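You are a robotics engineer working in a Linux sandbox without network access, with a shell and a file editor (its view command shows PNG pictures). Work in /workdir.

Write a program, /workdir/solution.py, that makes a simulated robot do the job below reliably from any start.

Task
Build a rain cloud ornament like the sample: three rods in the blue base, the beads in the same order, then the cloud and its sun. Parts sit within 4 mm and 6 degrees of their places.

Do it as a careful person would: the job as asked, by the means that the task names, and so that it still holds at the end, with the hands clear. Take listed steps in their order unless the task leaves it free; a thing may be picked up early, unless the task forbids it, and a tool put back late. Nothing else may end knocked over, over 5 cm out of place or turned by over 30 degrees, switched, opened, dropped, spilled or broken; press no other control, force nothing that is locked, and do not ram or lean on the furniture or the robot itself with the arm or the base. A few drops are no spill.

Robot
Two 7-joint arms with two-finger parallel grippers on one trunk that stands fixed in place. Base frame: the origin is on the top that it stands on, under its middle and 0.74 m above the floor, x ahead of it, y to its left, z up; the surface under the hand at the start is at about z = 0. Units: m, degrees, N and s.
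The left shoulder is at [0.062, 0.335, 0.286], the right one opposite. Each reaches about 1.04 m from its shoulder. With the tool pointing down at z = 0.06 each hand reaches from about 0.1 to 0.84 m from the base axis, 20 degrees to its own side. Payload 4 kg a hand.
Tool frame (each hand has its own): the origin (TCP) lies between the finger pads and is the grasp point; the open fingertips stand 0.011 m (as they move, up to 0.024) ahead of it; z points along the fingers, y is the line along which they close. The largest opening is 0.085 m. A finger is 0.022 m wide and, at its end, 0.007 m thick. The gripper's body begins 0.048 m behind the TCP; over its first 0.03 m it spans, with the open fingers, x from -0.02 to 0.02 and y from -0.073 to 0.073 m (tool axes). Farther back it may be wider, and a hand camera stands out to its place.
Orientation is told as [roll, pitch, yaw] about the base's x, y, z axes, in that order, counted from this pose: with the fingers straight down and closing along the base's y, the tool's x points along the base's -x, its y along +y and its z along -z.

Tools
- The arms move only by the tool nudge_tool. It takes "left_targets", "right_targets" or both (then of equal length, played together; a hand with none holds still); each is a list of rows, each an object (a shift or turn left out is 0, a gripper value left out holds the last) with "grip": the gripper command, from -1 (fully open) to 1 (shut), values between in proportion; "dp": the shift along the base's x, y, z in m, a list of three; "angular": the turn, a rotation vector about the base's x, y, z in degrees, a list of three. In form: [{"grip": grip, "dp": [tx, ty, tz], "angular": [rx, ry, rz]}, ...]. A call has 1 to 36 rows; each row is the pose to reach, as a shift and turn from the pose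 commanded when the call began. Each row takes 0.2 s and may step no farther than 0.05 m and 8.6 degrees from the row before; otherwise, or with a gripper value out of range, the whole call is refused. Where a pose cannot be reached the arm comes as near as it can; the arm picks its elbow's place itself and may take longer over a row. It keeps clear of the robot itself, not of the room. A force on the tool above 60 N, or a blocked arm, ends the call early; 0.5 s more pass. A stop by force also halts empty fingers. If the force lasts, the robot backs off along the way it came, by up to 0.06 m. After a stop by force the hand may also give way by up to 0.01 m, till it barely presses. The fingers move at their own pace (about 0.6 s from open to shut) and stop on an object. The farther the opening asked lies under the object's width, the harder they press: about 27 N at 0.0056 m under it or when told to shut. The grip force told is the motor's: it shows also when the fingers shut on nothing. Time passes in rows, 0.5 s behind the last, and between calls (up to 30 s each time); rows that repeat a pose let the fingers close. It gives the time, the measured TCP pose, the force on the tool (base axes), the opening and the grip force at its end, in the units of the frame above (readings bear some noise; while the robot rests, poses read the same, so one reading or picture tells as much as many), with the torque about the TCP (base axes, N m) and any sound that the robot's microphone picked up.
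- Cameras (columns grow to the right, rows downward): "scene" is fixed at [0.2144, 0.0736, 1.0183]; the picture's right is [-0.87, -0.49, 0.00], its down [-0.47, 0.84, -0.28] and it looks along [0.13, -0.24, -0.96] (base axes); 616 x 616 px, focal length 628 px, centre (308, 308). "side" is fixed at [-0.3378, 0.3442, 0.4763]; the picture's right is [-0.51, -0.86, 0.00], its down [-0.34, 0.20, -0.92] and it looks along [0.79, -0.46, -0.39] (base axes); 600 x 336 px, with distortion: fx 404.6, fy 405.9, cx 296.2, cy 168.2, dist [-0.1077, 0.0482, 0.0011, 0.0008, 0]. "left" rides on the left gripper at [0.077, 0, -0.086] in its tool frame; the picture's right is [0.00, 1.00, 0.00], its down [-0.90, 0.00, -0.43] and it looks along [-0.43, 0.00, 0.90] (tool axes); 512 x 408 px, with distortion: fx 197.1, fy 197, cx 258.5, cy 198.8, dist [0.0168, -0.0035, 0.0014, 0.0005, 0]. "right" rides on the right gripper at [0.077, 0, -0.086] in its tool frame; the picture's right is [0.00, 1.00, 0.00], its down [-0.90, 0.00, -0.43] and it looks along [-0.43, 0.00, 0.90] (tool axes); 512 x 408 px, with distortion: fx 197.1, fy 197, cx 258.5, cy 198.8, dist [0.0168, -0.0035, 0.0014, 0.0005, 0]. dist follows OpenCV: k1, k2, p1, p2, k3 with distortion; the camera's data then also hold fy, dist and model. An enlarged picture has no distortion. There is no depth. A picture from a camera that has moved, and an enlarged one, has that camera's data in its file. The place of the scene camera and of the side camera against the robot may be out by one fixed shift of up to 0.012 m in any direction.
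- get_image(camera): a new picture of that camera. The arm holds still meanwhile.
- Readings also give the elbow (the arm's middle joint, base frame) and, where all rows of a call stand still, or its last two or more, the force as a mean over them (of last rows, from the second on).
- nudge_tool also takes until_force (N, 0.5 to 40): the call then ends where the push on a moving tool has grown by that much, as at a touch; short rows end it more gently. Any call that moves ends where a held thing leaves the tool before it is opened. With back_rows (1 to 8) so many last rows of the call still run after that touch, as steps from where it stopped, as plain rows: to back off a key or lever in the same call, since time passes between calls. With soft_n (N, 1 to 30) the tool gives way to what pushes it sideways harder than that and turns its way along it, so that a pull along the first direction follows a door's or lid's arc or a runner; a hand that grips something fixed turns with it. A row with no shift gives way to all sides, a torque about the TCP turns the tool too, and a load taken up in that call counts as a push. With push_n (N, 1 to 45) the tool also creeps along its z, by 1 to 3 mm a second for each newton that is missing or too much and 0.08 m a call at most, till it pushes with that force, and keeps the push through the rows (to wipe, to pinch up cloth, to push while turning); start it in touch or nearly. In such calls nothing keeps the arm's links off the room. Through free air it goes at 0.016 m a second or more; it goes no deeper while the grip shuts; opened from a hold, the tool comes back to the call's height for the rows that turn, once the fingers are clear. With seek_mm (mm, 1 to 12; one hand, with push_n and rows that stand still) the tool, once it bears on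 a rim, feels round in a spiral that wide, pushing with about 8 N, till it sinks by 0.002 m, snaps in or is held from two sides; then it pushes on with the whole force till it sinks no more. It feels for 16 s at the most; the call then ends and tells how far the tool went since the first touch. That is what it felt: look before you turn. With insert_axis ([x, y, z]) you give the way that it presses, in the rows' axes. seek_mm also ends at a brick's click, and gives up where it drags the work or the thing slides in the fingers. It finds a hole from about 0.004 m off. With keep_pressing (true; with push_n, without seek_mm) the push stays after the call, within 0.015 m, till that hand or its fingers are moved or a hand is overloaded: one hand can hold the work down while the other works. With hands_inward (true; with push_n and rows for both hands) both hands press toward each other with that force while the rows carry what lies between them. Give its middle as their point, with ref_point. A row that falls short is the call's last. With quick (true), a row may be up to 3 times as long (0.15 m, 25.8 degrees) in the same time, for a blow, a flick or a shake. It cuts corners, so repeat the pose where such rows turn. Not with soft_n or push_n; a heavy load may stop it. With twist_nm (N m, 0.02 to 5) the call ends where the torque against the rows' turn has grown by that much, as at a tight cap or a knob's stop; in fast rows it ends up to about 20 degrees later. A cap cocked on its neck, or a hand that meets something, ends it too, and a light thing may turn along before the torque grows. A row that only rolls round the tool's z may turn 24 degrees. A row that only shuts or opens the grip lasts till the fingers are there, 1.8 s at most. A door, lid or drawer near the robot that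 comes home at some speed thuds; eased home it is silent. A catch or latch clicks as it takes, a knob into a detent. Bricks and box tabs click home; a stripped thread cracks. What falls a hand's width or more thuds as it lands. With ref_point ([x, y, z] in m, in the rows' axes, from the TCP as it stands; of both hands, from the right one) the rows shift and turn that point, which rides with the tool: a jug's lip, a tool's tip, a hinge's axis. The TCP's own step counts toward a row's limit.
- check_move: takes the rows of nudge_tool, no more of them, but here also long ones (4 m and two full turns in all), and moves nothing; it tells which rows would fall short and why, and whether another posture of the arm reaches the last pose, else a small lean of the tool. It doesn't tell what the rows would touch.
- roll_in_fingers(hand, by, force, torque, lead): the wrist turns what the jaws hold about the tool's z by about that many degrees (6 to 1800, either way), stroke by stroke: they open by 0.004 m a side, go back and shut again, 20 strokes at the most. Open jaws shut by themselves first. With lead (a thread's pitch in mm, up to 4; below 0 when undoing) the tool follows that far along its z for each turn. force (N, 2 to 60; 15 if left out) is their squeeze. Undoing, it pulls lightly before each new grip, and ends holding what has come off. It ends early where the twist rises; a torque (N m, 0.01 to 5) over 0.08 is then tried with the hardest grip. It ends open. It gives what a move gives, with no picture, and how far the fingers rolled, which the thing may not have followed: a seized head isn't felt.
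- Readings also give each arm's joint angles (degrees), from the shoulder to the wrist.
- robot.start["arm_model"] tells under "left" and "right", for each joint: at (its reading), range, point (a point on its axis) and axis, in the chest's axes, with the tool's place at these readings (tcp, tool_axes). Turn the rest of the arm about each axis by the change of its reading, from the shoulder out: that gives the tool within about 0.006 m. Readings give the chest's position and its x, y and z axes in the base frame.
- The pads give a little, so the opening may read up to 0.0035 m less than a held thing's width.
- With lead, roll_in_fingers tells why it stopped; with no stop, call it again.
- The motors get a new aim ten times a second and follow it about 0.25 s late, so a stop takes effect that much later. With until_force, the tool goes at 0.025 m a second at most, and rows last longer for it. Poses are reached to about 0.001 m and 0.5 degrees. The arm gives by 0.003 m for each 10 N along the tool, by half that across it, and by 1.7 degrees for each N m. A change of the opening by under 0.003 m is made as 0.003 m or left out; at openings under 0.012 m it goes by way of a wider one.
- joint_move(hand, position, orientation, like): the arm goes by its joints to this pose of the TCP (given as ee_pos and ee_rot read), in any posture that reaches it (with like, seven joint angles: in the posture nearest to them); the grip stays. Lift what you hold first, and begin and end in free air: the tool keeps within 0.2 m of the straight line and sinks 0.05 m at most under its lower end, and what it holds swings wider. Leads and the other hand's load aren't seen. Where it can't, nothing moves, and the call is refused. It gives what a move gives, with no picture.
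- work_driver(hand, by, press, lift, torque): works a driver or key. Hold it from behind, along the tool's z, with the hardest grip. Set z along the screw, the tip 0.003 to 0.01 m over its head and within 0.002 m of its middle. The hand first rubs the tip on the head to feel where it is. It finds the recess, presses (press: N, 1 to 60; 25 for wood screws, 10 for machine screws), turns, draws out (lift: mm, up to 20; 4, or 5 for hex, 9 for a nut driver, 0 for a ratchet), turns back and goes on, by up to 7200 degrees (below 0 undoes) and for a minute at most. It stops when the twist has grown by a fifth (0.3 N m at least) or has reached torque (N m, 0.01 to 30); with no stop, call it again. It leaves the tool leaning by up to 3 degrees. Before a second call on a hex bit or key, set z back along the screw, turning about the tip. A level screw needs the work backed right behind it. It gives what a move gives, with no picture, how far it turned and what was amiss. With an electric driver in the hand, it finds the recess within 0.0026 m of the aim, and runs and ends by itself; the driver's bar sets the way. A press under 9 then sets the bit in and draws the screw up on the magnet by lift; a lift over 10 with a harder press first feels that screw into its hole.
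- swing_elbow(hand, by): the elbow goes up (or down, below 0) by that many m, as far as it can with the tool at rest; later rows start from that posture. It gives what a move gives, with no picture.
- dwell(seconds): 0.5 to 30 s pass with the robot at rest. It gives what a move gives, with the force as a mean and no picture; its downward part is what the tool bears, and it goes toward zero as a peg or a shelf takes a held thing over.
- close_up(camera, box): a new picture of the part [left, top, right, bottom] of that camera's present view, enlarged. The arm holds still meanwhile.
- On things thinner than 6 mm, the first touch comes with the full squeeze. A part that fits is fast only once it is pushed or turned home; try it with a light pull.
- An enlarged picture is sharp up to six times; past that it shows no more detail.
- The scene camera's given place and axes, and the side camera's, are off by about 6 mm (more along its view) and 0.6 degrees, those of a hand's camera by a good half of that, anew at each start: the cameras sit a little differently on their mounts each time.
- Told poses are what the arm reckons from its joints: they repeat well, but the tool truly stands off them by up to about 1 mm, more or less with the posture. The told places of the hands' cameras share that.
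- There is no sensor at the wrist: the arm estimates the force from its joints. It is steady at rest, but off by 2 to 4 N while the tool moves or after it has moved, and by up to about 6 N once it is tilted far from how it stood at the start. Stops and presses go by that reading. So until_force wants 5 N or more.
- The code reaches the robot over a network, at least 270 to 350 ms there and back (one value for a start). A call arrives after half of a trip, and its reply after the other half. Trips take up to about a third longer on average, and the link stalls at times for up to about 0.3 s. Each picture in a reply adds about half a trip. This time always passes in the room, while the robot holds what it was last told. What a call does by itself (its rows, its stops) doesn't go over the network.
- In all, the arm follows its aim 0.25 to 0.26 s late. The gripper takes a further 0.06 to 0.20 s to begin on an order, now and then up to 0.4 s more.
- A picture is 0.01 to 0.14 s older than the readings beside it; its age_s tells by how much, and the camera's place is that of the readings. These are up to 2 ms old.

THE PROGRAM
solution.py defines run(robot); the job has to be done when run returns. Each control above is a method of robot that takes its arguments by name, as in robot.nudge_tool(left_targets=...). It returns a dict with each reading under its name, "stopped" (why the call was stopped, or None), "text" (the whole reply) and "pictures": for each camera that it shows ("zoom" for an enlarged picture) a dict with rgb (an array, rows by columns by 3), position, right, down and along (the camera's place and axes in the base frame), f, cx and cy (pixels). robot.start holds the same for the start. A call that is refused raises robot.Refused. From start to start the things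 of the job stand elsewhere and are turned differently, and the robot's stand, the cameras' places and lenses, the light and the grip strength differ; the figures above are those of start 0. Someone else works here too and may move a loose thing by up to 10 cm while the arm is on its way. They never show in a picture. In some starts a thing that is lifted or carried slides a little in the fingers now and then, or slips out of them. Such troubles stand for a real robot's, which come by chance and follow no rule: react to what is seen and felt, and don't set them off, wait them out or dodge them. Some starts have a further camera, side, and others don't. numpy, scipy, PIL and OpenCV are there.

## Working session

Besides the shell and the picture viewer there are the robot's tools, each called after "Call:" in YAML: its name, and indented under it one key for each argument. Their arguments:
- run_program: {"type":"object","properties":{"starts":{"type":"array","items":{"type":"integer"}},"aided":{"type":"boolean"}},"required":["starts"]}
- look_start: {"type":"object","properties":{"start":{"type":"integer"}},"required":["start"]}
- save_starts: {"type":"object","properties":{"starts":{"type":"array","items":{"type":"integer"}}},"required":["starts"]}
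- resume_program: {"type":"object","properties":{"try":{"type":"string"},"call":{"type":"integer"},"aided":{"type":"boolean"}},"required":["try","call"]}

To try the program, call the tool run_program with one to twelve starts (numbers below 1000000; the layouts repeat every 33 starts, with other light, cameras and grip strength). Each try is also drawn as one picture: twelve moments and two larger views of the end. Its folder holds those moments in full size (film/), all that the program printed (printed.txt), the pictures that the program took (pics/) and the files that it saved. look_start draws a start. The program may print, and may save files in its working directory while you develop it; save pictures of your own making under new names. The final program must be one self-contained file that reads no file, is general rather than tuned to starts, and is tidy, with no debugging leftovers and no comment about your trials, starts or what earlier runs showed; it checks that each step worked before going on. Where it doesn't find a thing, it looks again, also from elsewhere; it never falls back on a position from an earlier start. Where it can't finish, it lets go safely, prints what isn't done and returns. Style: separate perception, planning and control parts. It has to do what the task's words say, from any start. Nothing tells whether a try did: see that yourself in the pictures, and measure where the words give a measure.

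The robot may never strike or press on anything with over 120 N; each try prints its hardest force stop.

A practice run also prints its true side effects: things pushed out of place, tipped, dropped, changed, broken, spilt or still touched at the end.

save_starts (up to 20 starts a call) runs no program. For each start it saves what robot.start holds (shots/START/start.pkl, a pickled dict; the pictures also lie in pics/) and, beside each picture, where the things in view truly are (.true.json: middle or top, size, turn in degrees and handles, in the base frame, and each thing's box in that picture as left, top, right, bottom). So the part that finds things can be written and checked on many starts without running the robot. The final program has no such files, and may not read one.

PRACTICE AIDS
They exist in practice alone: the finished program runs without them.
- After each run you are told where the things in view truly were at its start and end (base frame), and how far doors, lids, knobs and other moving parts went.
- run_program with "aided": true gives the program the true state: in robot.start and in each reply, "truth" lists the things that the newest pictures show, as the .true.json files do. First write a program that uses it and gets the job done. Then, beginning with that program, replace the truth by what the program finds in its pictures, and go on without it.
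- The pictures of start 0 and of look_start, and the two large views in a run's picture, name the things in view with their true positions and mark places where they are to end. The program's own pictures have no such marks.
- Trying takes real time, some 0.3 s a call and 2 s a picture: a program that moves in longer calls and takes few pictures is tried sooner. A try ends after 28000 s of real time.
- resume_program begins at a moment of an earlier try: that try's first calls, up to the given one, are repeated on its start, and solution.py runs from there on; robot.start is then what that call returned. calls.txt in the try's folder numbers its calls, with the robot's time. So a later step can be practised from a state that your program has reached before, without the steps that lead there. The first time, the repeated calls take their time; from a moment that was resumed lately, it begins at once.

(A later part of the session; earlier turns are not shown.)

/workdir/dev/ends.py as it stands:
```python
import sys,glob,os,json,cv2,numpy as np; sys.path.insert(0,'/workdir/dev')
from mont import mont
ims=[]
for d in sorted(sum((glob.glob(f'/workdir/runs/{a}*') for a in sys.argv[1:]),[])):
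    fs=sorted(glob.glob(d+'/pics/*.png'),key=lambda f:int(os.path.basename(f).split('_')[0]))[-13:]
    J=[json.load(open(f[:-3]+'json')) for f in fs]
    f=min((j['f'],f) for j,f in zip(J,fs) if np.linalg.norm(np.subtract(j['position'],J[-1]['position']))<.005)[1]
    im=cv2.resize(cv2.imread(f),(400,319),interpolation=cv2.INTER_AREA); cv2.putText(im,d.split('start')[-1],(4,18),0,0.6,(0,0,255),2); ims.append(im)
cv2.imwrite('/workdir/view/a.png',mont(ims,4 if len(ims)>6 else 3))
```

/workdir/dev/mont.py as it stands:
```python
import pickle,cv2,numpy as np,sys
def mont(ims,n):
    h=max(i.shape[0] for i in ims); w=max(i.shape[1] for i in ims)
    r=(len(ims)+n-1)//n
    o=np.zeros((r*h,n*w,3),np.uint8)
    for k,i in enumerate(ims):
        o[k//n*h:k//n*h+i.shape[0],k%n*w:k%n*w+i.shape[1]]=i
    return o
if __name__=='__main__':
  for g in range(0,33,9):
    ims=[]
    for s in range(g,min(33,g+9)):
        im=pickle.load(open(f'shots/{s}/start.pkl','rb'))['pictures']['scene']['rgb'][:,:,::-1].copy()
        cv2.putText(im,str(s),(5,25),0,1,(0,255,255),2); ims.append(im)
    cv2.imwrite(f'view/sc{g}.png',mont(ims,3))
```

View /workdir/view/a.png

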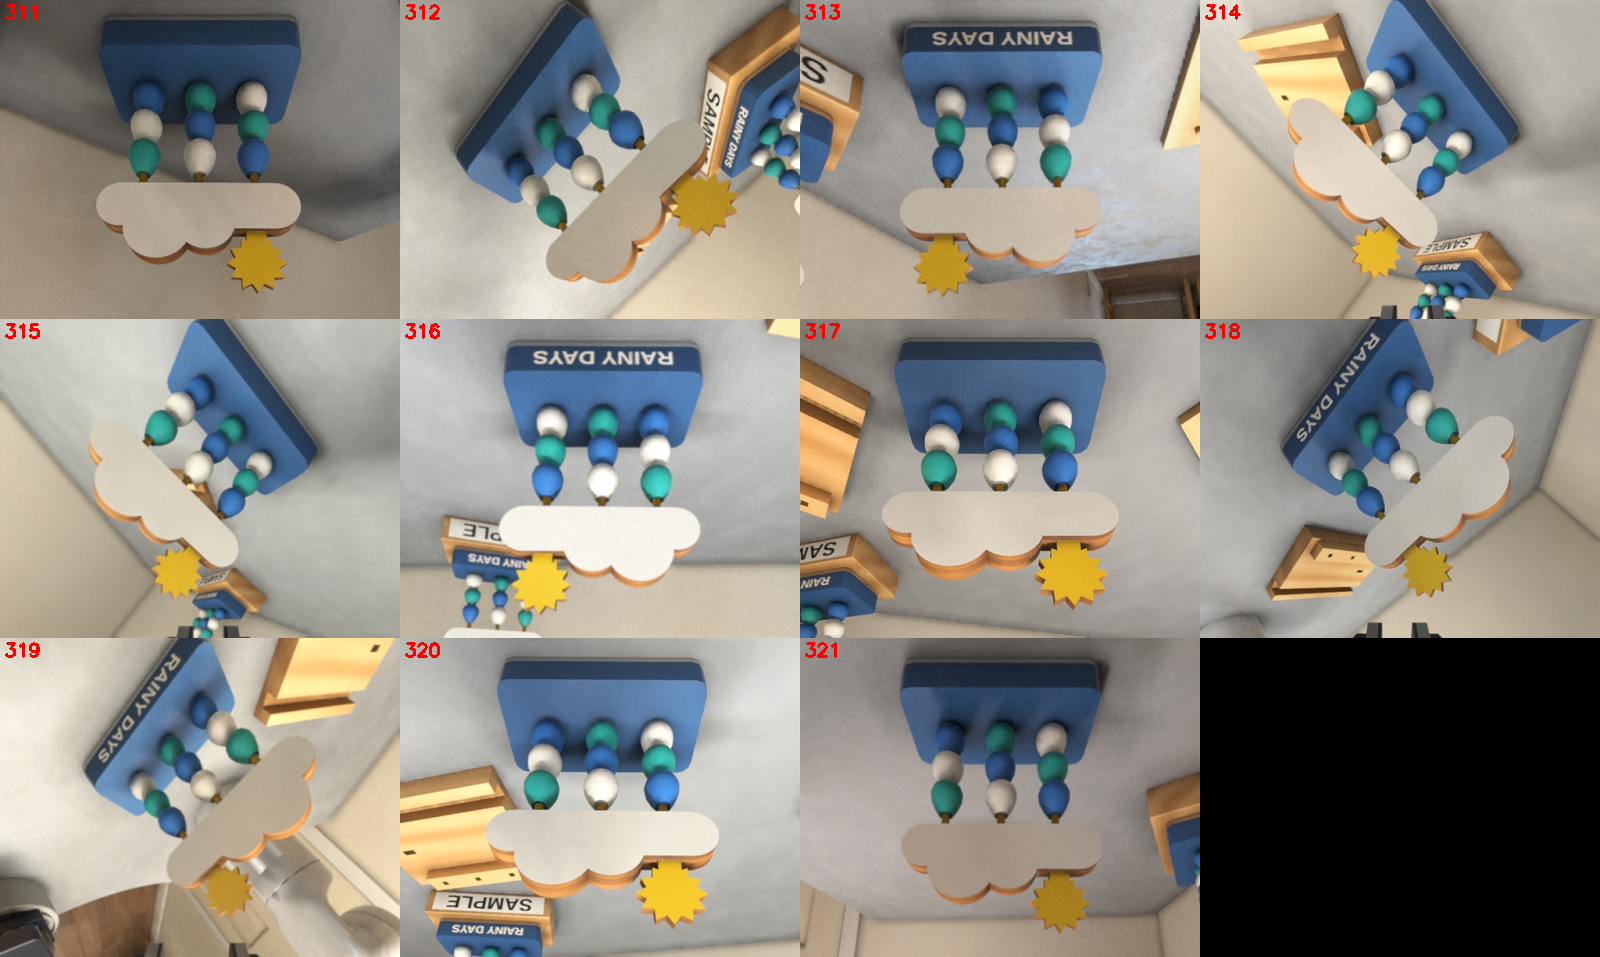

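Call:
run_program:
  starts: [322,323,324,325,326,327,328,329,330,331,332]

```text
start 322: the program ran to its end; ended at 648 s after 384 calls; force stops 0; side effects: none; picture: runs/042_start322/film.png
truly, at the start (base frame, m): ornament base middle [0.334, -0.117, 0.015], turned -61.0 degrees; raindrop bead middle [0.398, 0.259, 0.014], turned -103.0 degrees; raindrop bead middle [0.427, 0.188, 0.014], turned 114.0 degrees; raindrop bead middle [0.42, 0.006, 0.014], turned -179.0 degrees; raindrop bead middle [0.225, 0.28, 0.014], turned 113.0 degrees; raindrop bead middle [0.188, -0.087, 0.014], turned 161.0 degrees; raindrop bead middle [0.2, -0.155, 0.014], turned 33.0 degrees; raindrop bead middle [0.384, 0.179, 0.014], turned -90.0 degrees; raindrop bead middle [0.236, -0.103, 0.014], turned -172.0 degrees; raindrop bead middle [0.199, 0.219, 0.014], turned -27.0 degrees; brass rod middle [0.287, -0.324, 0.076], turned -105.0 degrees; brass rod middle [0.275, -0.368, 0.076], turned -105.0 degrees; brass rod middle [0.263, -0.411, 0.076], turned -105.0 degrees; plywood cloud middle [0.395, -0.325, 0.029], turned -48.0 degrees; plywood sun middle [0.214, -0.419, 0.039], turned -105.0 degrees; sample ornament middle [0.618, -0.185, 0.121], turned -84.0 degrees
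truly, at the end (base frame, m): ornament base middle [0.334, -0.117, 0.015], turned -61.0 degrees; raindrop bead middle [0.313, -0.08, 0.044], turned -84.0 degrees; raindrop bead middle [0.355, -0.154, 0.044], turned 143.0 degrees; raindrop bead middle [0.334, -0.117, 0.044], turned 150.0 degrees; raindrop bead middle [0.314, -0.08, 0.098], turned 124.0 degrees; raindrop bead middle [0.334, -0.118, 0.071], turned -167.0 degrees; raindrop bead middle [0.334, -0.117, 0.098], turned 50.0 degrees; raindrop bead middle [0.314, -0.08, 0.071], turned -70.0 degrees; raindrop bead middle [0.354, -0.153, 0.071], turned -155.0 degrees; raindrop bead middle [0.355, -0.154, 0.098], turned -24.0 degrees; brass rod middle [0.334, -0.117, 0.072], turned -76.0 degrees; brass rod middle [0.314, -0.08, 0.072], turned -91.0 degrees; brass rod middle [0.355, -0.154, 0.072], turned -121.0 degrees; plywood cloud middle [0.335, -0.117, 0.151], turned -61.0 degrees; plywood sun middle [0.355, -0.153, 0.172], turned -61.0 degrees; bead board middle [0.267, 0.136, 0.01], turned -83.0 degrees
Setback: the white bead is not where it was.
The ornament is built.

start 323: the program ran to its end; ended at 622 s after 387 calls; force stops 0; side effects: none; picture: runs/042_start323/film.png
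truly, at the start (base frame, m): ornament base middle [0.385, -0.209, 0.015], turned -169.0 degrees; raindrop bead middle [0.34, 0.214, 0.014], turned -130.0 degrees; raindrop bead middle [0.205, 0.166, 0.014], turned 172.0 degrees; raindrop bead middle [0.25, -0.07, 0.026], turned 65.0 degrees; raindrop bead middle [0.426, 0.012, 0.014], turned -89.0 degrees; raindrop bead middle [0.214, -0.118, 0.014], turned -5.0 degrees; raindrop bead middle [0.158, 0.017, 0.026], turned -129.0 degrees; raindrop bead middle [0.355, -0.087, 0.014], turned -91.0 degrees; raindrop bead middle [0.403, -0.065, 0.014], turned -99.0 degrees; raindrop bead middle [0.427, 0.224, 0.014], turned -163.0 degrees; brass rod middle [0.244, -0.229, 0.076], turned -85.0 degrees; brass rod middle [0.248, -0.274, 0.076], turned -85.0 degrees; brass rod middle [0.252, -0.318, 0.076], turned -85.0 degrees; plywood cloud middle [0.46, -0.441, 0.029], turned 84.0 degrees; plywood sun middle [0.209, -0.342, 0.039], turned -85.0 degrees; sample ornament middle [0.632, -0.239, 0.121], turned -101.0 degrees
truly, at the end (base frame, m): ornament base middle [0.385, -0.209, 0.015], turned -169.0 degrees; raindrop bead middle [0.426, -0.201, 0.044], turned -56.0 degrees; raindrop bead middle [0.344, -0.217, 0.044], turned 44.0 degrees; raindrop bead middle [0.344, -0.217, 0.071], turned 71.0 degrees; raindrop bead middle [0.427, -0.201, 0.098], turned -129.0 degrees; raindrop bead middle [0.344, -0.218, 0.098], turned 65.0 degrees; raindrop bead middle [0.426, -0.201, 0.071], turned -61.0 degrees; raindrop bead middle [0.385, -0.209, 0.098], turned -100.0 degrees; raindrop bead middle [0.385, -0.209, 0.044], turned -85.0 degrees; raindrop bead middle [0.385, -0.209, 0.071], turned 160.0 degrees; brass rod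 middle [0.385, -0.209, 0.072], turned -78.0 degrees; brass rod middle [0.426, -0.201, 0.072], turned -49.0 degrees; brass rod middle [0.344, -0.218, 0.072], turned -47.0 degrees; plywood cloud middle [0.385, -0.21, 0.151], turned -168.0 degrees; plywood sun middle [0.345, -0.218, 0.172], turned 12.0 degrees; bead board middle [0.221, -0.029, 0.01], turned -91.0 degrees
Setback: the blue bead is not where it was.
The ornament is built.

start 324: the program ran to its end; ended at 599 s after 366 calls; force stops 0; side effects: none; picture: runs/042_start324/film.png
truly, at the start (base frame, m): ornament base middle [0.368, -0.119, 0.015], turned -123.0 degrees; raindrop bead middle [0.439, 0.204, 0.014], turned -21.0 degrees; raindrop bead middle [0.283, 0.179, 0.014], turned 30.0 degrees; raindrop bead middle [0.23, -0.104, 0.014], turned 106.0 degrees; raindrop bead middle [0.343, 0.212, 0.014], turned -142.0 degrees; raindrop bead middle [0.398, 0.155, 0.026], turned -54.0 degrees; raindrop bead middle [0.264, -0.156, 0.014], turned -29.0 degrees; raindrop bead middle [0.45, 0.066, 0.014], turned -61.0 degrees; raindrop bead middle [0.469, 0.004, 0.014], turned -47.0 degrees; raindrop bead middle [0.222, 0.16, 0.014], turned 29.0 degrees; brass rod middle [0.408, -0.354, 0.076], turned -90.0 degrees; brass rod middle [0.408, -0.399, 0.076], turned -90.0 degrees; brass rod middle [0.408, -0.444, 0.076], turned -90.0 degrees; plywood cloud middle [0.2, -0.298, 0.029], turned -137.0 degrees; plywood sun middle [0.363, -0.463, 0.039], turned -90.0 degrees; sample ornament middle [0.56, -0.182, 0.121], turned -116.0 degrees
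truly, at the end (base frame, m): ornament base middle [0.368, -0.119, 0.015], turned -123.0 degrees; raindrop bead middle [0.346, -0.155, 0.098], turned -103.0 degrees; raindrop bead middle [0.391, -0.084, 0.071], turned -6.0 degrees; raindrop bead middle [0.346, -0.155, 0.071], turned 89.0 degrees; raindrop bead middle [0.391, -0.084, 0.098], turned -160.0 degrees; raindrop bead middle [0.369, -0.12, 0.071], turned -81.0 degrees; raindrop bead middle [0.346, -0.155, 0.044], turned -75.0 degrees; raindrop bead middle [0.369, -0.119, 0.098], turned -84.0 degrees; raindrop bead middle [0.369, -0.119, 0.044], turned -71.0 degrees; raindrop bead middle [0.391, -0.084, 0.044], turned 13.0 degrees; brass rod middle [0.369, -0.119, 0.072], turned -93.0 degrees; brass rod middle [0.391, -0.084, 0.072], turned -3.0 degrees; brass rod middle [0.346, -0.155, 0.072], turned -47.0 degrees; plywood cloud middle [0.368, -0.121, 0.151], turned -123.0 degrees; plywood sun middle [0.346, -0.155, 0.172], turned 57.0 degrees; bead board middle [0.335, 0.09, 0.01], turned -90.0 degrees
The ornament is built.

start 325: the program ran to its end; ended at 669 s after 389 calls; force stops 0; side effects: none; picture: runs/042_start325/film.png
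truly, at the start (base frame, m): ornament base middle [0.295, -0.19, 0.015], turned -90.0 degrees; raindrop bead middle [0.265, -0.024, 0.014], turned -7.0 degrees; raindrop bead middle [0.399, -0.182, 0.014], turned -134.0 degrees; raindrop bead middle [0.208, 0.174, 0.014], turned 26.0 degrees; raindrop bead middle [0.221, -0.136, 0.014], turned -47.0 degrees; raindrop bead middle [0.23, -0.197, 0.014], turned 84.0 degrees; raindrop bead middle [0.385, -0.027, 0.014], turned -161.0 degrees; raindrop bead middle [0.399, 0.133, 0.014], turned 121.0 degrees; raindrop bead middle [0.27, -0.083, 0.014], turned -123.0 degrees; raindrop bead middle [0.067, 0.108, 0.011], turned 87.0 degrees; brass rod middle [0.322, -0.44, 0.076], turned -118.0 degrees; brass rod middle [0.301, -0.48, 0.076], turned -118.0 degrees; brass rod middle [0.279, -0.52, 0.076], turned -118.0 degrees; plywood cloud middle [0.138, -0.15, 0.029], turned -85.0 degrees; plywood sun middle [0.23, -0.516, 0.039], turned -118.0 degrees; rod holder middle [0.252, -0.465, 0.02], turned -118.0 degrees
truly, at the end (base frame, m): ornament base middle [0.295, -0.19, 0.015], turned -90.0 degrees; raindrop bead middle [0.296, -0.19, 0.071], turned 10.0 degrees; raindrop bead middle [0.296, -0.148, 0.071], turned -154.0 degrees; raindrop bead middle [0.295, -0.19, 0.044], turned 35.0 degrees; raindrop bead middle [0.295, -0.233, 0.071], turned -2.0 degrees; raindrop bead middle [0.295, -0.148, 0.044], turned 158.0 degrees; raindrop bead middle [0.295, -0.189, 0.098], turned 157.0 degrees; raindrop bead middle [0.295, -0.232, 0.044], turned 77.0 degrees; raindrop bead middle [0.295, -0.149, 0.098], turned -112.0 degrees; raindrop bead middle [0.295, -0.233, 0.098], turned -31.0 degrees; brass rod middle [0.295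, -0.19, 0.072], turned -105.0 degrees; brass rod middle [0.295, -0.148, 0.072], turned 0.0 degrees; brass rod middle [0.295, -0.232, 0.072], turned -44.0 degrees; plywood cloud middle [0.296, -0.191, 0.151], turned -90.0 degrees; plywood sun middle [0.296, -0.232, 0.172], turned 89.0 degrees; bead board middle [0.181, 0.044, 0.01], turned -74.0 degrees
The ornament is built.

start 326: the program ran to its end; ended at 749 s after 437 calls; force stops 0; side effects: none; picture: runs/042_start326/film.png
truly, at the start (base frame, m): ornament base middle [0.321, -0.078, 0.015], turned 79.0 degrees; raindrop bead middle [0.062, 0.083, 0.026], turned 40.0 degrees; raindrop bead middle [0.172, -0.046, 0.014], turned 150.0 degrees; raindrop bead middle [0.077, 0.221, 0.014], turned -62.0 degrees; raindrop bead middle [0.041, 0.168, 0.014], turned -64.0 degrees; raindrop bead middle [0.262, 0.04, 0.014], turned -73.0 degrees; raindrop bead middle [0.202, 0.034, 0.014], turned 114.0 degrees; raindrop bead middle [0.146, 0.103, 0.026], turned -148.0 degrees; raindrop bead middle [-0.025, 0.086, 0.014], turned 152.0 degrees; raindrop bead middle [0.218, 0.172, 0.014], turned 13.0 degrees; brass rod middle [0.47, -0.158, 0.076], turned -40.0 degrees; brass rod middle [0.504, -0.187, 0.076], turned -40.0 degrees; brass rod middle [0.538, -0.216, 0.076], turned -40.0 degrees; plywood cloud middle [0.201, -0.24, 0.029], turned -98.0 degrees; plywood sun middle [0.525, -0.263, 0.039], turned -40.0 degrees; sample ornament middle [0.488, 0.019, 0.121], turned -44.0 degrees
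truly, at the end (base frame, m): ornament base middle [0.321, -0.078, 0.015], turned 79.0 degrees; raindrop bead middle [0.329, -0.036, 0.098], turned 56.0 degrees; raindrop bead middle [0.329, -0.037, 0.044], turned -161.0 degrees; raindrop bead middle [0.329, -0.036, 0.071], turned 161.0 degrees; raindrop bead middle [0.321, -0.077, 0.044], turned -116.0 degrees; raindrop bead middle [0.313, -0.119, 0.044], turned -120.0 degrees; raindrop bead middle [0.313, -0.119, 0.071], turned 78.0 degrees; raindrop bead middle [0.321, -0.078, 0.098], turned 160.0 degrees; raindrop bead middle [0.313, -0.119, 0.098], turned 85.0 degrees; raindrop bead middle [0.321, -0.078, 0.071], turned -9.0 degrees; brass rod middle [0.321, -0.078, 0.072], turned -41.0 degrees; brass rod middle [0.313, -0.119, 0.072], turned -71.0 degrees; brass rod middle [0.329, -0.036, 0.072], turned 19.0 degrees; plywood cloud middle [0.321, -0.076, 0.151], turned 79.0 degrees; plywood sun middle [0.329, -0.036, 0.172], turned 79.0 degrees; sample ornament middle [0.488, 0.019, 0.121], turned -44.0 degrees
Setback: the right arm did not get through.
The right hand has lost the teal bead.
Setback: the cloud did not come along.
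The left hand has lost the cloud.
The ornament is built.

start 327: the program ran to its end; ended at 675 s after 392 calls; force stops 0; side effects: none; picture: runs/042_start327/film.png
truly, at the start (base frame, m): ornament base middle [0.292, -0.141, 0.015], turned -76.0 degrees; raindrop bead middle [0.378, -0.067, 0.014], turned -12.0 degrees; raindrop bead middle [0.355, 0.221, 0.01], turned -29.0 degrees; raindrop bead middle [0.382, 0.224, 0.014], turned -71.0 degrees; raindrop bead middle [0.435, -0.121, 0.014], turned 51.0 degrees; raindrop bead middle [0.39, -0.022, 0.014], turned -177.0 degrees; raindrop bead middle [0.315, 0.216, 0.014], turned -16.0 degrees; raindrop bead middle [0.473, -0.032, 0.014], turned 89.0 degrees; raindrop bead middle [0.47, 0.146, 0.014], turned -128.0 degrees; raindrop bead middle [0.457, 0.061, 0.014], turned 20.0 degrees; brass rod middle [0.248, -0.331, 0.076], turned -73.0 degrees; brass rod middle [0.261, -0.374, 0.076], turned -73.0 degrees; brass rod middle [0.274, -0.417, 0.076], turned -73.0 degrees; plywood cloud middle [0.497, -0.176, 0.029], turned 73.0 degrees; plywood sun middle [0.237, -0.449, 0.039], turned -73.0 degrees; bead board middle [0.24, 0.087, 0.01], turned -83.0 degrees
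truly, at the end (base frame, m): ornament base middle [0.292, -0.141, 0.015], turned -76.0 degrees; raindrop bead middle [0.303, -0.183, 0.098], turned 9.0 degrees; raindrop bead middle [0.303, -0.182, 0.044], turned 50.0 degrees; raindrop bead middle [0.303, -0.182, 0.071], turned -52.0 degrees; raindrop bead middle [0.292, -0.141, 0.044], turned 34.0 degrees; raindrop bead middle [0.293, -0.141, 0.071], turned 179.0 degrees; raindrop bead middle [0.282, -0.1, 0.071], turned -48.0 degrees; raindrop bead middle [0.292, -0.142, 0.098], turned 72.0 degrees; raindrop bead middle [0.283, -0.1, 0.098], turned -160.0 degrees; raindrop bead middle [0.283, -0.101, 0.044], turned 9.0 degrees; brass rod middle [0.293, -0.142, 0.072], turned -61.0 degrees; brass rod middle [0.282, -0.1, 0.072], turned -61.0 degrees; brass rod middle [0.303, -0.182, 0.072], turned -91.0 degrees; plywood cloud middle [0.293, -0.142, 0.151], turned -76.0 degrees; plywood sun middle [0.303, -0.182, 0.172], turned -77.0 degrees; rod holder middle [0.216, -0.398, 0.02], turned -73.0 degrees
Setback: the blue bead is not where it was.
The ornament is built.

start 328: the program ran to its end; ended at 601 s after 374 calls; force stops 0; side effects: none; picture: runs/042_start328/film.png
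truly, at the start (base frame, m): ornament base middle [0.378, -0.131, 0.015], turned -31.0 degrees; raindrop bead middle [0.124, -0.013, 0.026], turned 82.0 degrees; raindrop bead middle [0.264, 0.09, 0.014], turned -120.0 degrees; raindrop bead middle [0.116, 0.117, 0.014], turned -3.0 degrees; raindrop bead middle [0.245, -0.14, 0.014], turned 49.0 degrees; raindrop bead middle [0.253, -0.065, 0.014], turned 95.0 degrees; raindrop bead middle [0.159, 0.148, 0.014], turned -180.0 degrees; raindrop bead middle [0.511, -0.185, 0.014], turned 119.0 degrees; raindrop bead middle [0.312, 0.013, 0.014], turned -122.0 degrees; raindrop bead middle [0.189, 0.07, 0.026], turned -48.0 degrees; brass rod middle [0.501, -0.244, 0.076], turned -44.0 degrees; brass rod middle [0.534, -0.275, 0.076], turned -44.0 degrees; brass rod middle [0.566, -0.307, 0.076], turned -44.0 degrees; plywood cloud middle [0.284, -0.352, 0.029], turned 90.0 degrees; plywood sun middle [0.549, -0.353, 0.039], turned -44.0 degrees; rod holder middle [0.506, -0.318, 0.02], turned -44.0 degrees
truly, at the end (base frame, m): ornament base middle [0.378, -0.131, 0.015], turned -31.0 degrees; raindrop bead middle [0.415, -0.153, 0.098], turned 70.0 degrees; raindrop bead middle [0.379, -0.132, 0.098], turned -167.0 degrees; raindrop bead middle [0.342, -0.11, 0.098], turned -95.0 degrees; raindrop bead middle [0.414, -0.153, 0.071], turned -29.0 degrees; raindrop bead middle [0.342, -0.11, 0.044], turned 134.0 degrees; raindrop bead middle [0.342, -0.109, 0.071], turned 66.0 degrees; raindrop bead middle [0.414, -0.153, 0.044], turned 121.0 degrees; raindrop bead middle [0.378, -0.131, 0.044], turned -137.0 degrees; raindrop bead middle [0.378, -0.131, 0.071], turned -153.0 degrees; brass rod middle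 [0.378, -0.131, 0.072], turned 0.0 degrees; brass rod middle [0.342, -0.11, 0.072], turned -31.0 degrees; brass rod middle [0.414, -0.153, 0.072], turned -31.0 degrees; plywood cloud middle [0.379, -0.132, 0.151], turned -31.0 degrees; plywood sun middle [0.415, -0.153, 0.172], turned -32.0 degrees; rod holder middle [0.506, -0.318, 0.02], turned -44.0 degrees
The ornament is built.

start 329: the program ran to its end; ended at 845 s after 439 calls; force stops 0; side effects: none; picture: runs/042_start329/film.png
truly, at the start (base frame, m): ornament base middle [0.275, 0.004, 0.015], turned -162.0 degrees; raindrop bead middle [0.172, 0.158, 0.014], turned -157.0 degrees; raindrop bead middle [-0.027, 0.273, 0.014], turned 95.0 degrees; raindrop bead middle [0.032, 0.159, 0.026], turned -79.0 degrees; raindrop bead middle [-0.123, 0.147, 0.014], turned 148.0 degrees; raindrop bead middle [-0.074, 0.218, 0.01], turned 158.0 degrees; raindrop bead middle [0.105, 0.052, 0.014], turned 7.0 degrees; raindrop bead middle [-0.1, 0.224, 0.014], turned 39.0 degrees; raindrop bead middle [0.122, -0.028, 0.014], turned -106.0 degrees; raindrop bead middle [0.156, 0.105, 0.014], turned 37.0 degrees; brass rod middle [0.307, -0.139, 0.076], turned -34.0 degrees; brass rod middle [0.344, -0.165, 0.076], turned -34.0 degrees; brass rod middle [0.381, -0.19, 0.076], turned -34.0 degrees; plywood cloud middle [0.467, -0.124, 0.029], turned 7.0 degrees; plywood sun middle [0.372, -0.238, 0.039], turned -34.0 degrees; rod holder middle [0.324, -0.211, 0.02], turned -34.0 degrees
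truly, at the end (base frame, m): ornament base middle [0.275, 0.004, 0.015], turned -162.0 degrees; raindrop bead middle [0.275, 0.004, 0.071], turned -153.0 degrees; raindrop bead middle [0.235, -0.009, 0.044], turned -36.0 degrees; raindrop bead middle [0.275, 0.004, 0.044], turned -39.0 degrees; raindrop bead middle [0.236, -0.009, 0.071], turned 160.0 degrees; raindrop bead middle [0.235, -0.008, 0.098], turned -39.0 degrees; raindrop bead middle [0.276, 0.005, 0.098], turned -51.0 degrees; raindrop bead middle [0.315, 0.018, 0.071], turned 54.0 degrees; raindrop bead middle [0.315, 0.019, 0.098], turned -124.0 degrees; raindrop bead middle [0.315, 0.017, 0.044], turned 27.0 degrees; brass rod middle [0.235, -0.009, 0.072], turned -29.0 degrees; brass rod middle [0.315, 0.018, 0.072], turned 3.0 degrees; brass rod middle [0.275, 0.005, 0.072], turned 19.0 degrees; plywood cloud middle [0.274, 0.005, 0.151], turned -162.0 degrees; plywood sun middle [0.235, -0.007, 0.172], turned 18.0 degrees; sample ornament middle [0.494, 0.082, 0.121], turned -56.0 degrees
Setback: the blue bead can't be brought to its place as it is held.
The ornament is built.

start 330: the program ran to its end; ended at 655 s after 391 calls; force stops 0; side effects: none; picture: runs/042_start330/film.png
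truly, at the start (base frame, m): ornament base middle [0.492, -0.104, 0.015], turned 179.0 degrees; raindrop bead middle [0.311, 0.224, 0.014], turned -46.0 degrees; raindrop bead middle [0.472, 0.114, 0.014], turned -140.0 degrees; raindrop bead middle [0.331, -0.09, 0.014], turned -35.0 degrees; raindrop bead middle [0.334, -0.139, 0.014], turned -23.0 degrees; raindrop bead middle [0.337, -0.034, 0.014], turned -111.0 degrees; raindrop bead middle [0.472, -0.021, 0.014], turned 106.0 degrees; raindrop bead middle [0.245, 0.197, 0.014], turned 158.0 degrees; raindrop bead middle [0.189, -0.23, 0.014], turned 30.0 degrees; raindrop bead middle [0.441, 0.066, 0.014], turned 120.0 degrees; brass rod middle [0.396, -0.335, 0.076], turned -108.0 degrees; brass rod middle [0.382, -0.378, 0.076], turned -108.0 degrees; brass rod middle [0.368, -0.421, 0.076], turned -108.0 degrees; plywood cloud middle [0.343, -0.24, 0.029], turned -5.0 degrees; plywood sun middle [0.319, -0.426, 0.039], turned -108.0 degrees; sample ornament middle [0.537, -0.408, 0.121], turned -82.0 degrees
truly, at the end (base frame, m): ornament base middle [0.492, -0.104, 0.015], turned 179.0 degrees; raindrop bead middle [0.534, -0.104, 0.044], turned 25.0 degrees; raindrop bead middle [0.493, -0.104, 0.098], turned -156.0 degrees; raindrop bead middle [0.491, -0.104, 0.044], turned -21.0 degrees; raindrop bead middle [0.534, -0.105, 0.098], turned -8.0 degrees; raindrop bead middle [0.451, -0.104, 0.098], turned -67.0 degrees; raindrop bead middle [0.534, -0.104, 0.071], turned 135.0 degrees; raindrop bead middle [0.45, -0.103, 0.044], turned 108.0 degrees; raindrop bead middle [0.45, -0.104, 0.071], turned 61.0 degrees; raindrop bead middle [0.492, -0.103, 0.071], turned 110.0 degrees; brass rod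 middle [0.492, -0.104, 0.072], turned -46.0 degrees; brass rod middle [0.45, -0.103, 0.072], turned -61.0 degrees; brass rod middle [0.534, -0.104, 0.072], turned -30.0 degrees; plywood cloud middle [0.491, -0.104, 0.151], turned 179.0 degrees; plywood sun middle [0.451, -0.104, 0.172], turned -1.0 degrees; rod holder middle [0.331, -0.372, 0.02], turned -108.0 degrees
Setback: the white bead is not where it was.
Setback: the fingers did not close on the teal bead.
The ornament is built.

start 331: the program ran to its end; ended at 824 s after 472 calls; force stops 0; side effects: none; picture: runs/042_start331/film.png
truly, at the start (base frame, m): ornament base middle [0.391, -0.145, 0.015], turned -36.0 degrees; raindrop bead middle [0.245, -0.187, 0.014], turned 167.0 degrees; raindrop bead middle [0.353, -0.025, 0.014], turned 105.0 degrees; raindrop bead middle [0.27, -0.057, 0.014], turned -169.0 degrees; raindrop bead middle [0.184, 0.048, 0.026], turned -94.0 degrees; raindrop bead middle [0.431, -0.07, 0.014], turned 165.0 degrees; raindrop bead middle [0.332, 0.018, 0.014], turned 140.0 degrees; raindrop bead middle [0.18, 0.195, 0.01], turned -145.0 degrees; raindrop bead middle [0.303, -0.24, 0.014], turned -60.0 degrees; raindrop bead middle [0.067, 0.07, 0.014], turned 48.0 degrees; brass rod middle [0.527, -0.28, 0.076], turned -68.0 degrees; brass rod middle [0.544, -0.322, 0.076], turned -68.0 degrees; brass rod middle [0.561, -0.364, 0.076], turned -68.0 degrees; plywood cloud middle [0.616, -0.201, 0.029], turned -79.0 degrees; plywood sun middle [0.527, -0.399, 0.039], turned -68.0 degrees; sample ornament middle [0.636, 0.003, 0.121], turned -36.0 degrees
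truly, at the end (base frame, m): ornament base middle [0.391, -0.145, 0.015], turned -36.0 degrees; raindrop bead middle [0.392, -0.145, 0.071], turned -171.0 degrees; raindrop bead middle [0.391, -0.146, 0.098], turned 85.0 degrees; raindrop bead middle [0.356, -0.121, 0.098], turned -138.0 degrees; raindrop bead middle [0.425, -0.17, 0.071], turned -168.0 degrees; raindrop bead middle [0.356, -0.121, 0.044], turned -163.0 degrees; raindrop bead middle [0.357, -0.121, 0.071], turned 144.0 degrees; raindrop bead middle [0.425, -0.17, 0.044], turned -97.0 degrees; raindrop bead middle [0.391, -0.145, 0.044], turned -21.0 degrees; raindrop bead middle [0.425, -0.171, 0.098], turned -140.0 degrees; brass rod middle [0.391, -0.145, 0.072], turned -20.0 degrees; brass rod middle [0.357, -0.121, 0.072], turned -35.0 degrees; brass rod middle [0.425, -0.17, 0.072], turned -51.0 degrees; plywood cloud middle [0.391, -0.146, 0.151], turned -36.0 degrees; plywood sun middle [0.425, -0.17, 0.172], turned -35.0 degrees; rod holder middle [0.502, -0.35, 0.02], turned -68.0 degrees
Setback: the right arm did not get through.
The right hand has lost the blue bead.
Setback: the blue bead can't be brought to its place as it is held.
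The ornament is built.

start 332: the program ran to its end; ended at 897 s after 475 calls; force stops 0; side effects: none; picture: runs/042_start332/film.png
truly, at the start (base frame, m): ornament base middle [0.232, -0.126, 0.015], turned 131.0 degrees; raindrop bead middle [0.418, 0.103, 0.014], turned 164.0 degrees; raindrop bead middle [0.302, -0.009, 0.014], turned -105.0 degrees; raindrop bead middle [0.12, 0.188, 0.01], turned 159.0 degrees; raindrop bead middle [0.428, 0.039, 0.014], turned -101.0 degrees; raindrop bead middle [0.354, -0.082, 0.014], turned 106.0 degrees; raindrop bead middle [0.417, -0.14, 0.014], turned 40.0 degrees; raindrop bead middle [0.422, -0.055, 0.014], turned -52.0 degrees; raindrop bead middle [0.425, 0.173, 0.014], turned -84.0 degrees; raindrop bead middle [0.335, 0.251, 0.014], turned -76.0 degrees; brass rod middle [0.255, -0.28, 0.076], turned -98.0 degrees; brass rod middle [0.249, -0.325, 0.076], turned -98.0 degrees; brass rod middle [0.243, -0.37, 0.076], turned -98.0 degrees; plywood cloud middle [0.375, -0.273, 0.029], turned 61.0 degrees; plywood sun middle [0.196, -0.383, 0.039], turned -98.0 degrees; sample ornament middle [0.578, -0.121, 0.121], turned -72.0 degrees
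truly, at the end (base frame, m): ornament base middle [0.232, -0.126, 0.015], turned 131.0 degrees; raindrop bead middle [0.232, -0.126, 0.071], turned 114.0 degrees; raindrop bead middle [0.204, -0.095, 0.044], turned -111.0 degrees; raindrop bead middle [0.204, -0.095, 0.071], turned 36.0 degrees; raindrop bead middle [0.232, -0.126, 0.044], turned -98.0 degrees; raindrop bead middle [0.204, -0.095, 0.098], turned -132.0 degrees; raindrop bead middle [0.232, -0.127, 0.098], turned 39.0 degrees; raindrop bead middle [0.259, -0.158, 0.071], turned -42.0 degrees; raindrop bead middle [0.26, -0.158, 0.098], turned -121.0 degrees; raindrop bead middle [0.26, -0.158, 0.044], turned -119.0 degrees; brass rod middle [0.232, -0.126, 0.072], turned -93.0 degrees; brass rod middle [0.259, -0.158, 0.072], turned -93.0 degrees; brass rod middle [0.204, -0.095, 0.072], turned -112.0 degrees; plywood cloud middle [0.231, -0.126, 0.151], turned 131.0 degrees; plywood sun middle [0.204, -0.096, 0.172], turned 131.0 degrees; bead board middle [0.165, 0.096, 0.01], turned -72.0 degrees
Setback: the left arm did not get through.
The left hand has lost the blue bead.
Setback: the blue bead has turned in the fingers.
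Setback: the left arm did not get through.
Setback: the left arm did not get through.
The ornament is built.
```

```bash
cd /workdir && python dev/ends.py 042 && md5sum solution.py && grep -n "did not get through" solution.py && ls runs/042_start332 && grep -n -i -E "stop|block|short|left the|slid" runs/042_start332/calls.txt | head -30
```

```text
ccf75f2a658ad93825220324d63bcef5  solution.py
1647:            raise Setback(f"the {hand.name} arm did not get through")
calls.txt
film
film.png
pics
printed.txt
solution.py
```

View /workdir/view/a.png

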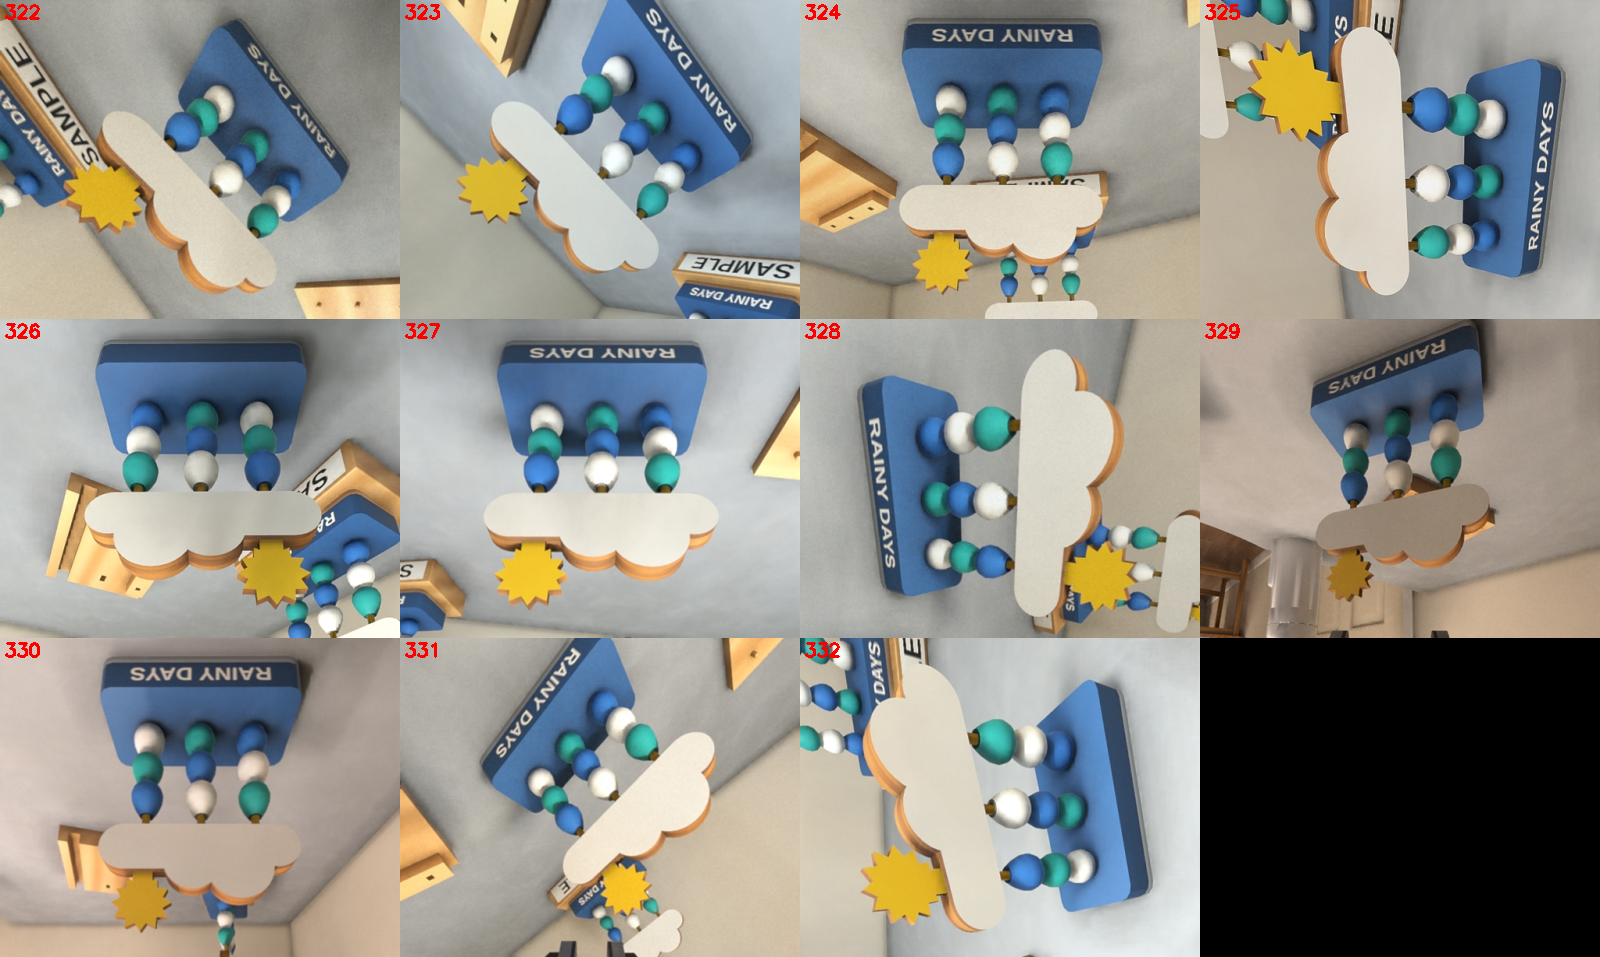

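```bash
cd /workdir && sed -n 1625,1660p solution.py && head -5 runs/042_start332/calls.txt && wc runs/042_start332/calls.txt && cat runs/042_start332/printed.txt && awk '{print $2,$3,$4,$5}' runs/042_start332/calls.txt | sed 's/[0-9.]//g' | sort | uniq -c
```

```text
        return way

    def _travel(self, hand, way):
        """Goes along waypoints. From something unseen that stops it, the hand backs off and keeps away."""
        for start, end in zip(way, way[1:]):
            if not hand.travel(start, end):
                if hand.stopped and (not hand.load or hand.holding()):
                    here, ahead = hand.arm.chain([hand.posture(), 0.95 * hand.posture() + 0.05 * end])[2][:, :3, 3]
                    spot = here + 0.1 * unit(ahead - here)
                    self.scene.fixed.append(capsule(spot, spot + 0.15 * UP, 0.01))
                    hand.travel(hand.posture(), start)
                return False
        return True

    def go(self, hand, joints):
        """Goes to a posture; if need be, with the other arm turned away and by a narrower way."""
        for outward, gap in ((False, self.TRAVEL_GAP), (True, self.TRAVEL_GAP), (False, self.NARROW_GAP)):
            self.make_way(self.other(hand), np.linspace(hand.posture(), joints, 6)[1:], outward)
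            way = self._route(hand, joints, gap) if np.abs(hand.joints - joints).max() > 1 else [joints]
            if way:
                break
        if not way or not self._travel(hand, way):
            raise Setback(f"the {hand.name} arm did not get through")

    def go_to(self, hand, pose):
        """Goes to a tool pose: in a straight line if it is close by."""
        if length(pose[:3, 3] - hand.aim[:3, 3]) > 0.02 or length(turn_between(hand.aim, pose)) > 8:
            self.go(hand, hand.arm.joints(pose)[0])
        elif not hand.move(pose):
            raise Setback(f"the {hand.name} hand was stopped")

    def withdraw(self, hand, height=0.2):
        """Lifts a hand straight up, as far toward a height as it is free to go."""
        space = self.space(hand, leeway=1, other_posture=self.other(hand).joints)
        poses = straight_line(hand.aim, raised(hand.aim, max(height - hand.aim[2, 3], 0.0)), 0.02)
        joints = hand.arm.joints(poses)
1 0.2 s get_image
2 0.7 s get_image
3 1.2 s close_up
4 3.8 s nudge_tool
5 6.1 s joint_move
  473  1892 10437 runs/042_start332/calls.txt
Setback: the left arm did not get through.
The left hand has lost the blue bead.
Setback: the blue bead has turned in the fingers.
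Setback: the left arm did not get through.
Setback: the left arm did not get through.
The ornament is built.
    137  s close_up 
      2  s get_image 
    127  s joint_move 
    207  s nudge_tool 
```

```bash
cd /workdir && grep -n "^class \|^def \|    def " solution.py | sed -n 1,260p
```

```text
21:def shift(x=0.0, y=0.0, z=0.0):
27:def turn(x=0.0, y=0.0, z=0.0):
34:def place(pose, points):
39:def inverse(pose):
43:def length(vectors):
47:def unit(vectors):
51:def bearing(vector):
55:def angle_between(a, b):
59:def turn_between(start, end):
64:def raised(pose, height):
68:def swung(pose, point, spin):
73:def straight_line(start, end, step=0.04, turn_step=7.5):
102:def bead_seat(rod, level):
136:class Thing:
143:    def middle(self):
147:    def lean(self):
150:    def __str__(self):
154:class Setback(Exception):
159:class Shape:
170:    def __add__(self, other):
174:    def at(self, pose):
180:    def between(self, low, high):
186:def edge_rows(starts, ends, normals, other_normals, spacing):
194:def skin(rings, spacing):
204:def prism(outline, low, high, spacing):
211:def plate(outline, thickness, spacing):
216:def lathe(profile, sides, spacing):
220:def wire(points, spacing, facing=(1, 0, 0)):
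227:def rim(outline, height, spacing):
232:def arc(x, y, radius, start, end, count):
237:def circle(x, y, radius, sides):
241:def rectangle(left, right, near, far):
245:def finger_shape():
253:def make_shapes():
287:def outline_points(kind, pose):
297:class Camera:
303:def sample_at(image, pixels):
309:def in_the_open(eye, points, balls):
317:class View:
320:    def __init__(self, picture, camera, opening, tcp):
332:    def _find_edges(self, image):
345:    def spread_edges(self, blur):
354:    def pose(self):
357:    def project(self, points):
361:    def scale(self, point):
365:    def frames(self, points, margin=4):
369:    def shows(self, points):
374:    def past(self, things):
383:    def without_edges(self, things):
393:    def by_tint(self):
400:    def tones(self, points):
405:def visible_edges(shape, pose, view):
423:def drawn(view, pose, points, directions):
431:def nearest_edges(view, pixels, normals, doubled, reach):
445:class Match:
452:def best_first(matches):
458:class Freedom:
469:def best_offset(shape, pose, views, offsets, step):
484:def refine(shape, guess, views, freedom, offset=(0, 0, 0), slack=2 * MM):
491:    def posed(amounts):
513:def grid(reach, step, axes=np.eye(3)[:2]):
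519:def locate(shape, guesses, views, freedom, reach, step, axes=np.eye(3)[:2]):
528:def colours(tones):
537:def colour_cast(views, known):
552:def plan_share(views, colour, height):
562:def open_table(view, known):
578:def outline(points):
585:def peaks(scores, floor, spacing):
595:def patches(share, half_sizes):
608:def bead_colour(pose, views):
621:def lettered_side(pose, views):
634:def locate_bead(centre, floor, views, reach, step):
645:def locate_fallen(kind, spot, view):
661:def pin_down(kind, pose, views, roll=0):
663:    def turned(axis, angles):
679:def crosswise(load):
684:def locate_held(load, views, sag):
715:class Scene:
723:    def __init__(self, fixed, open_points):
726:    def all(self, *kinds):
729:    def one(self, kind):
732:    def loose(self, kind, colour=None):
735:    def near(self, point, kinds, distance):
741:    def forget(self, thing):
747:    def add(self, thing):
756:    def update(self, thing, pose):
764:    def _settle(self, thing):
766:        def heights():
777:    def widen(self, points):
780:    def map_table(self, views):
785:    def table_points(self):
788:    def room(self, without=(), extra=(), leeway=0.0):
795:    def floor(self, points):
804:    def on_table(self, points, margin):
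808:    def in_sight(self, point, view, without=()):
813:    def round_spots(self, views):
824:    def large_spots(self, kind, views):
834:    def fallen_spots(self, kind, views):
846:    def fitted(self):
850:def ball_scores(view, centres, radius):
864:def calibrate(view):
881:class Arm:
887:    def __init__(self, model, chest):
893:    def chain(self, joints):
906:    def joints(self, poses):
923:    def slack(self, joints):
928:def fingertip_reach(opening):
933:def hand_balls(opening):
951:def finger_balls(opening):
956:def thing_balls(kind, pose):
967:def thing_solids(things):
972:def capsule(start, end, radius):
978:def column_solids(arm):
982:def arm_solids(arm, joints, load=None):
999:class Room:
1002:    def __init__(self, solids, walls):
1008:    def admit(self, points, radii, gap):
1013:    def all_gaps(self, points, radii):
1022:    def gaps(self, points, radii):
1027:class Space:
1030:    def __init__(self, arm, balls, room, floor=0.0):
1033:    def behind_fingers(self):
1037:    def body(self, joints):
1045:    def all_gaps(self, joints):
1054:    def gaps(self, joints):
1059:class Route:
1066:    def __init__(self, space, start, end, gap):
1073:    def _free(self, start, end):
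1080:    def _lifted(self, joints, height):
1090:    def find(self):
1101:    def _explore(self, start, end):
1119:    def _shortened(self, way):
1129:class Hold:
1138:def pinch(frame, tilt, width, cost, inset, aside=0.0, grazing=False):
1144:def low_pinch(frame, tilt, width, cost, slant, depth, aside):
1151:def bead_holds(bead):
1162:def ball_holds(bead):
1174:def cloud_holds(cloud):
1186:def rod_holds(rod):
1196:def sun_holds(sun):
1209:def holds(thing):
1215:def likenesses(kind, step=15):
1220:def effort(joints, other):
1225:def descent_costs(space, tools, rise, posture):
1245:class Goal:
1254:class Transfer:
1267:def plan_put(arm, room, grasp, width, goals, posture):
1278:def repetition(tools, misses):
1287:def plan_transfer(arm, room, thing, goals, posture, step=15, worst_hold=np.inf, misses=()):
1312:def ways_out(room, thing):
1326:def plan_stroke(arm, room, thing, ways, posture, misses):
1343:class Seat:
1352:    def goals(self, base):
1359:    def mouth(self):
1367:    def __str__(self):
1371:def plan_seats(order):
1380:def free_spots(room, arms, count):
1390:def free_rests(kind, room, arms):
1398:def resting_goals(kind, pose, cost):
1402:def lifted(thing):
1407:def plan_look(space, posture, point, distance, azimuths, slant):
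1430:def high_posture(arm, inward, stoop=-5, bend=80, nod=0, roll=0):
1441:class Hand:
1444:    def __init__(self, robot, name):
1454:    def _read(self, reply):
1462:    def follow(self, poses, opening=None, **options):
1480:    def move(self, pose, step=0.025, **options):
1483:    def feel(self, pose, step, force=7):
1487:    def grip(self, opening):
1490:    def holding(self):
1494:    def posture(self):
1500:    def set_posture(self, joints):
1513:    def travel(self, start, end):
1521:    def view(self, box):
1528:    def view_of(self, points, margin):
1539:    def view_of_load(self):
1542:    def would_see(self, poses, points):
1553:    def panorama(self):
1559:class Arms:
1565:    def __init__(self, hands, scene):
1570:    def keeping_still(self, hand):
1578:    def other(self, hand):
1581:    def room(self, hand, without=(), leeway=0.0, other_posture=None):
1589:    def space(self, hand, **options):
1595:    def draw_in(self, hand):
1604:    def make_way(self, idle, postures, outward=False):
1623:    def _route(self, hand, joints, gap):
1627:    def _travel(self, hand, way):
1639:    def go(self, hand, joints):
1649:    def go_to(self, hand, pose):
1656:    def withdraw(self, hand, height=0.2):
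1671:class Lookout:
1681:    def __init__(self, arms):
1687:    def missing(self):
1694:    def onto(self, view, subject=None):
1699:    def first_survey(self):
1715:    def _calibrate(hand):
1718:    def search(self, needed, around=None):
1730:    def _scan_from(self, hand, form):
1737:    def scan(self, hand, views):
1752:    def _scan_large(self, hand, views, kind):
1760:    def _scan_holder(self, hand, views):
1773:    def _scan_beads(self, hand, views):
1787:    def _scan_fallen(self, hand, views, kind):
1808:    def look_at(self, point, distance, azimuths, slant):
1819:    def side_views(self, pose, points, distance):
1827:    def read_sample(self):
1842:    def orient_base(self, front):
1853:    def measure(self, thing, view):
1874:    def recheck(self, things, views):
1886:    def check_around(self, hand, centre):
1898:    def measure_load(self, hand):
1915:    def measure_mouth(self, hand, seat):
1939:    def shows_seated(self, seat, view):
1950:    def sees_seated(self, seat, hand):
1955:    def inspect(self, seats):
1969:class Builder:
1976:    def __init__(self, robot):
1985:    def build(self):
2007:    def stand_clear(self):
2013:    def fill(self, seat):
2042:    def record(self, seat):
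2045:    def recover(self):
2053:    def find_base(self, around):
2063:    def choose(self, things, goals, hands, leeway=0.0):
2076:    def fetch(self, seat):
2091:    def stopovers(self, kind, goals):
2105:    def stands(self, kind):
2110:    def rearrange(self, parts, goals):
2123:    def drag(self, part):
2142:    def shift_to(self, things, goals):
2149:    def relay_to(self, part, goals):
2166:    def hold_out(self, giver, poses):
2183:    def take(self, hand, plan, goals):
2205:    def pick_up(self, hand, plan):
2233:    def plan_release(self, hand, goals):
2242:    def let_go(self, hand, rise):
2249:    def set_down(self, hand, goals):
2261:    def put_back(self, hand):
2265:    def peek(self, hand, seat, target):
2279:    def fit(self, hand, seat):
2287:    def line_up(self, hand, seat):
2308:    def give_up(self, hand, reason):
2314:    def insert(self, hand, seat, target, mouth):
2338:def run(robot):
```

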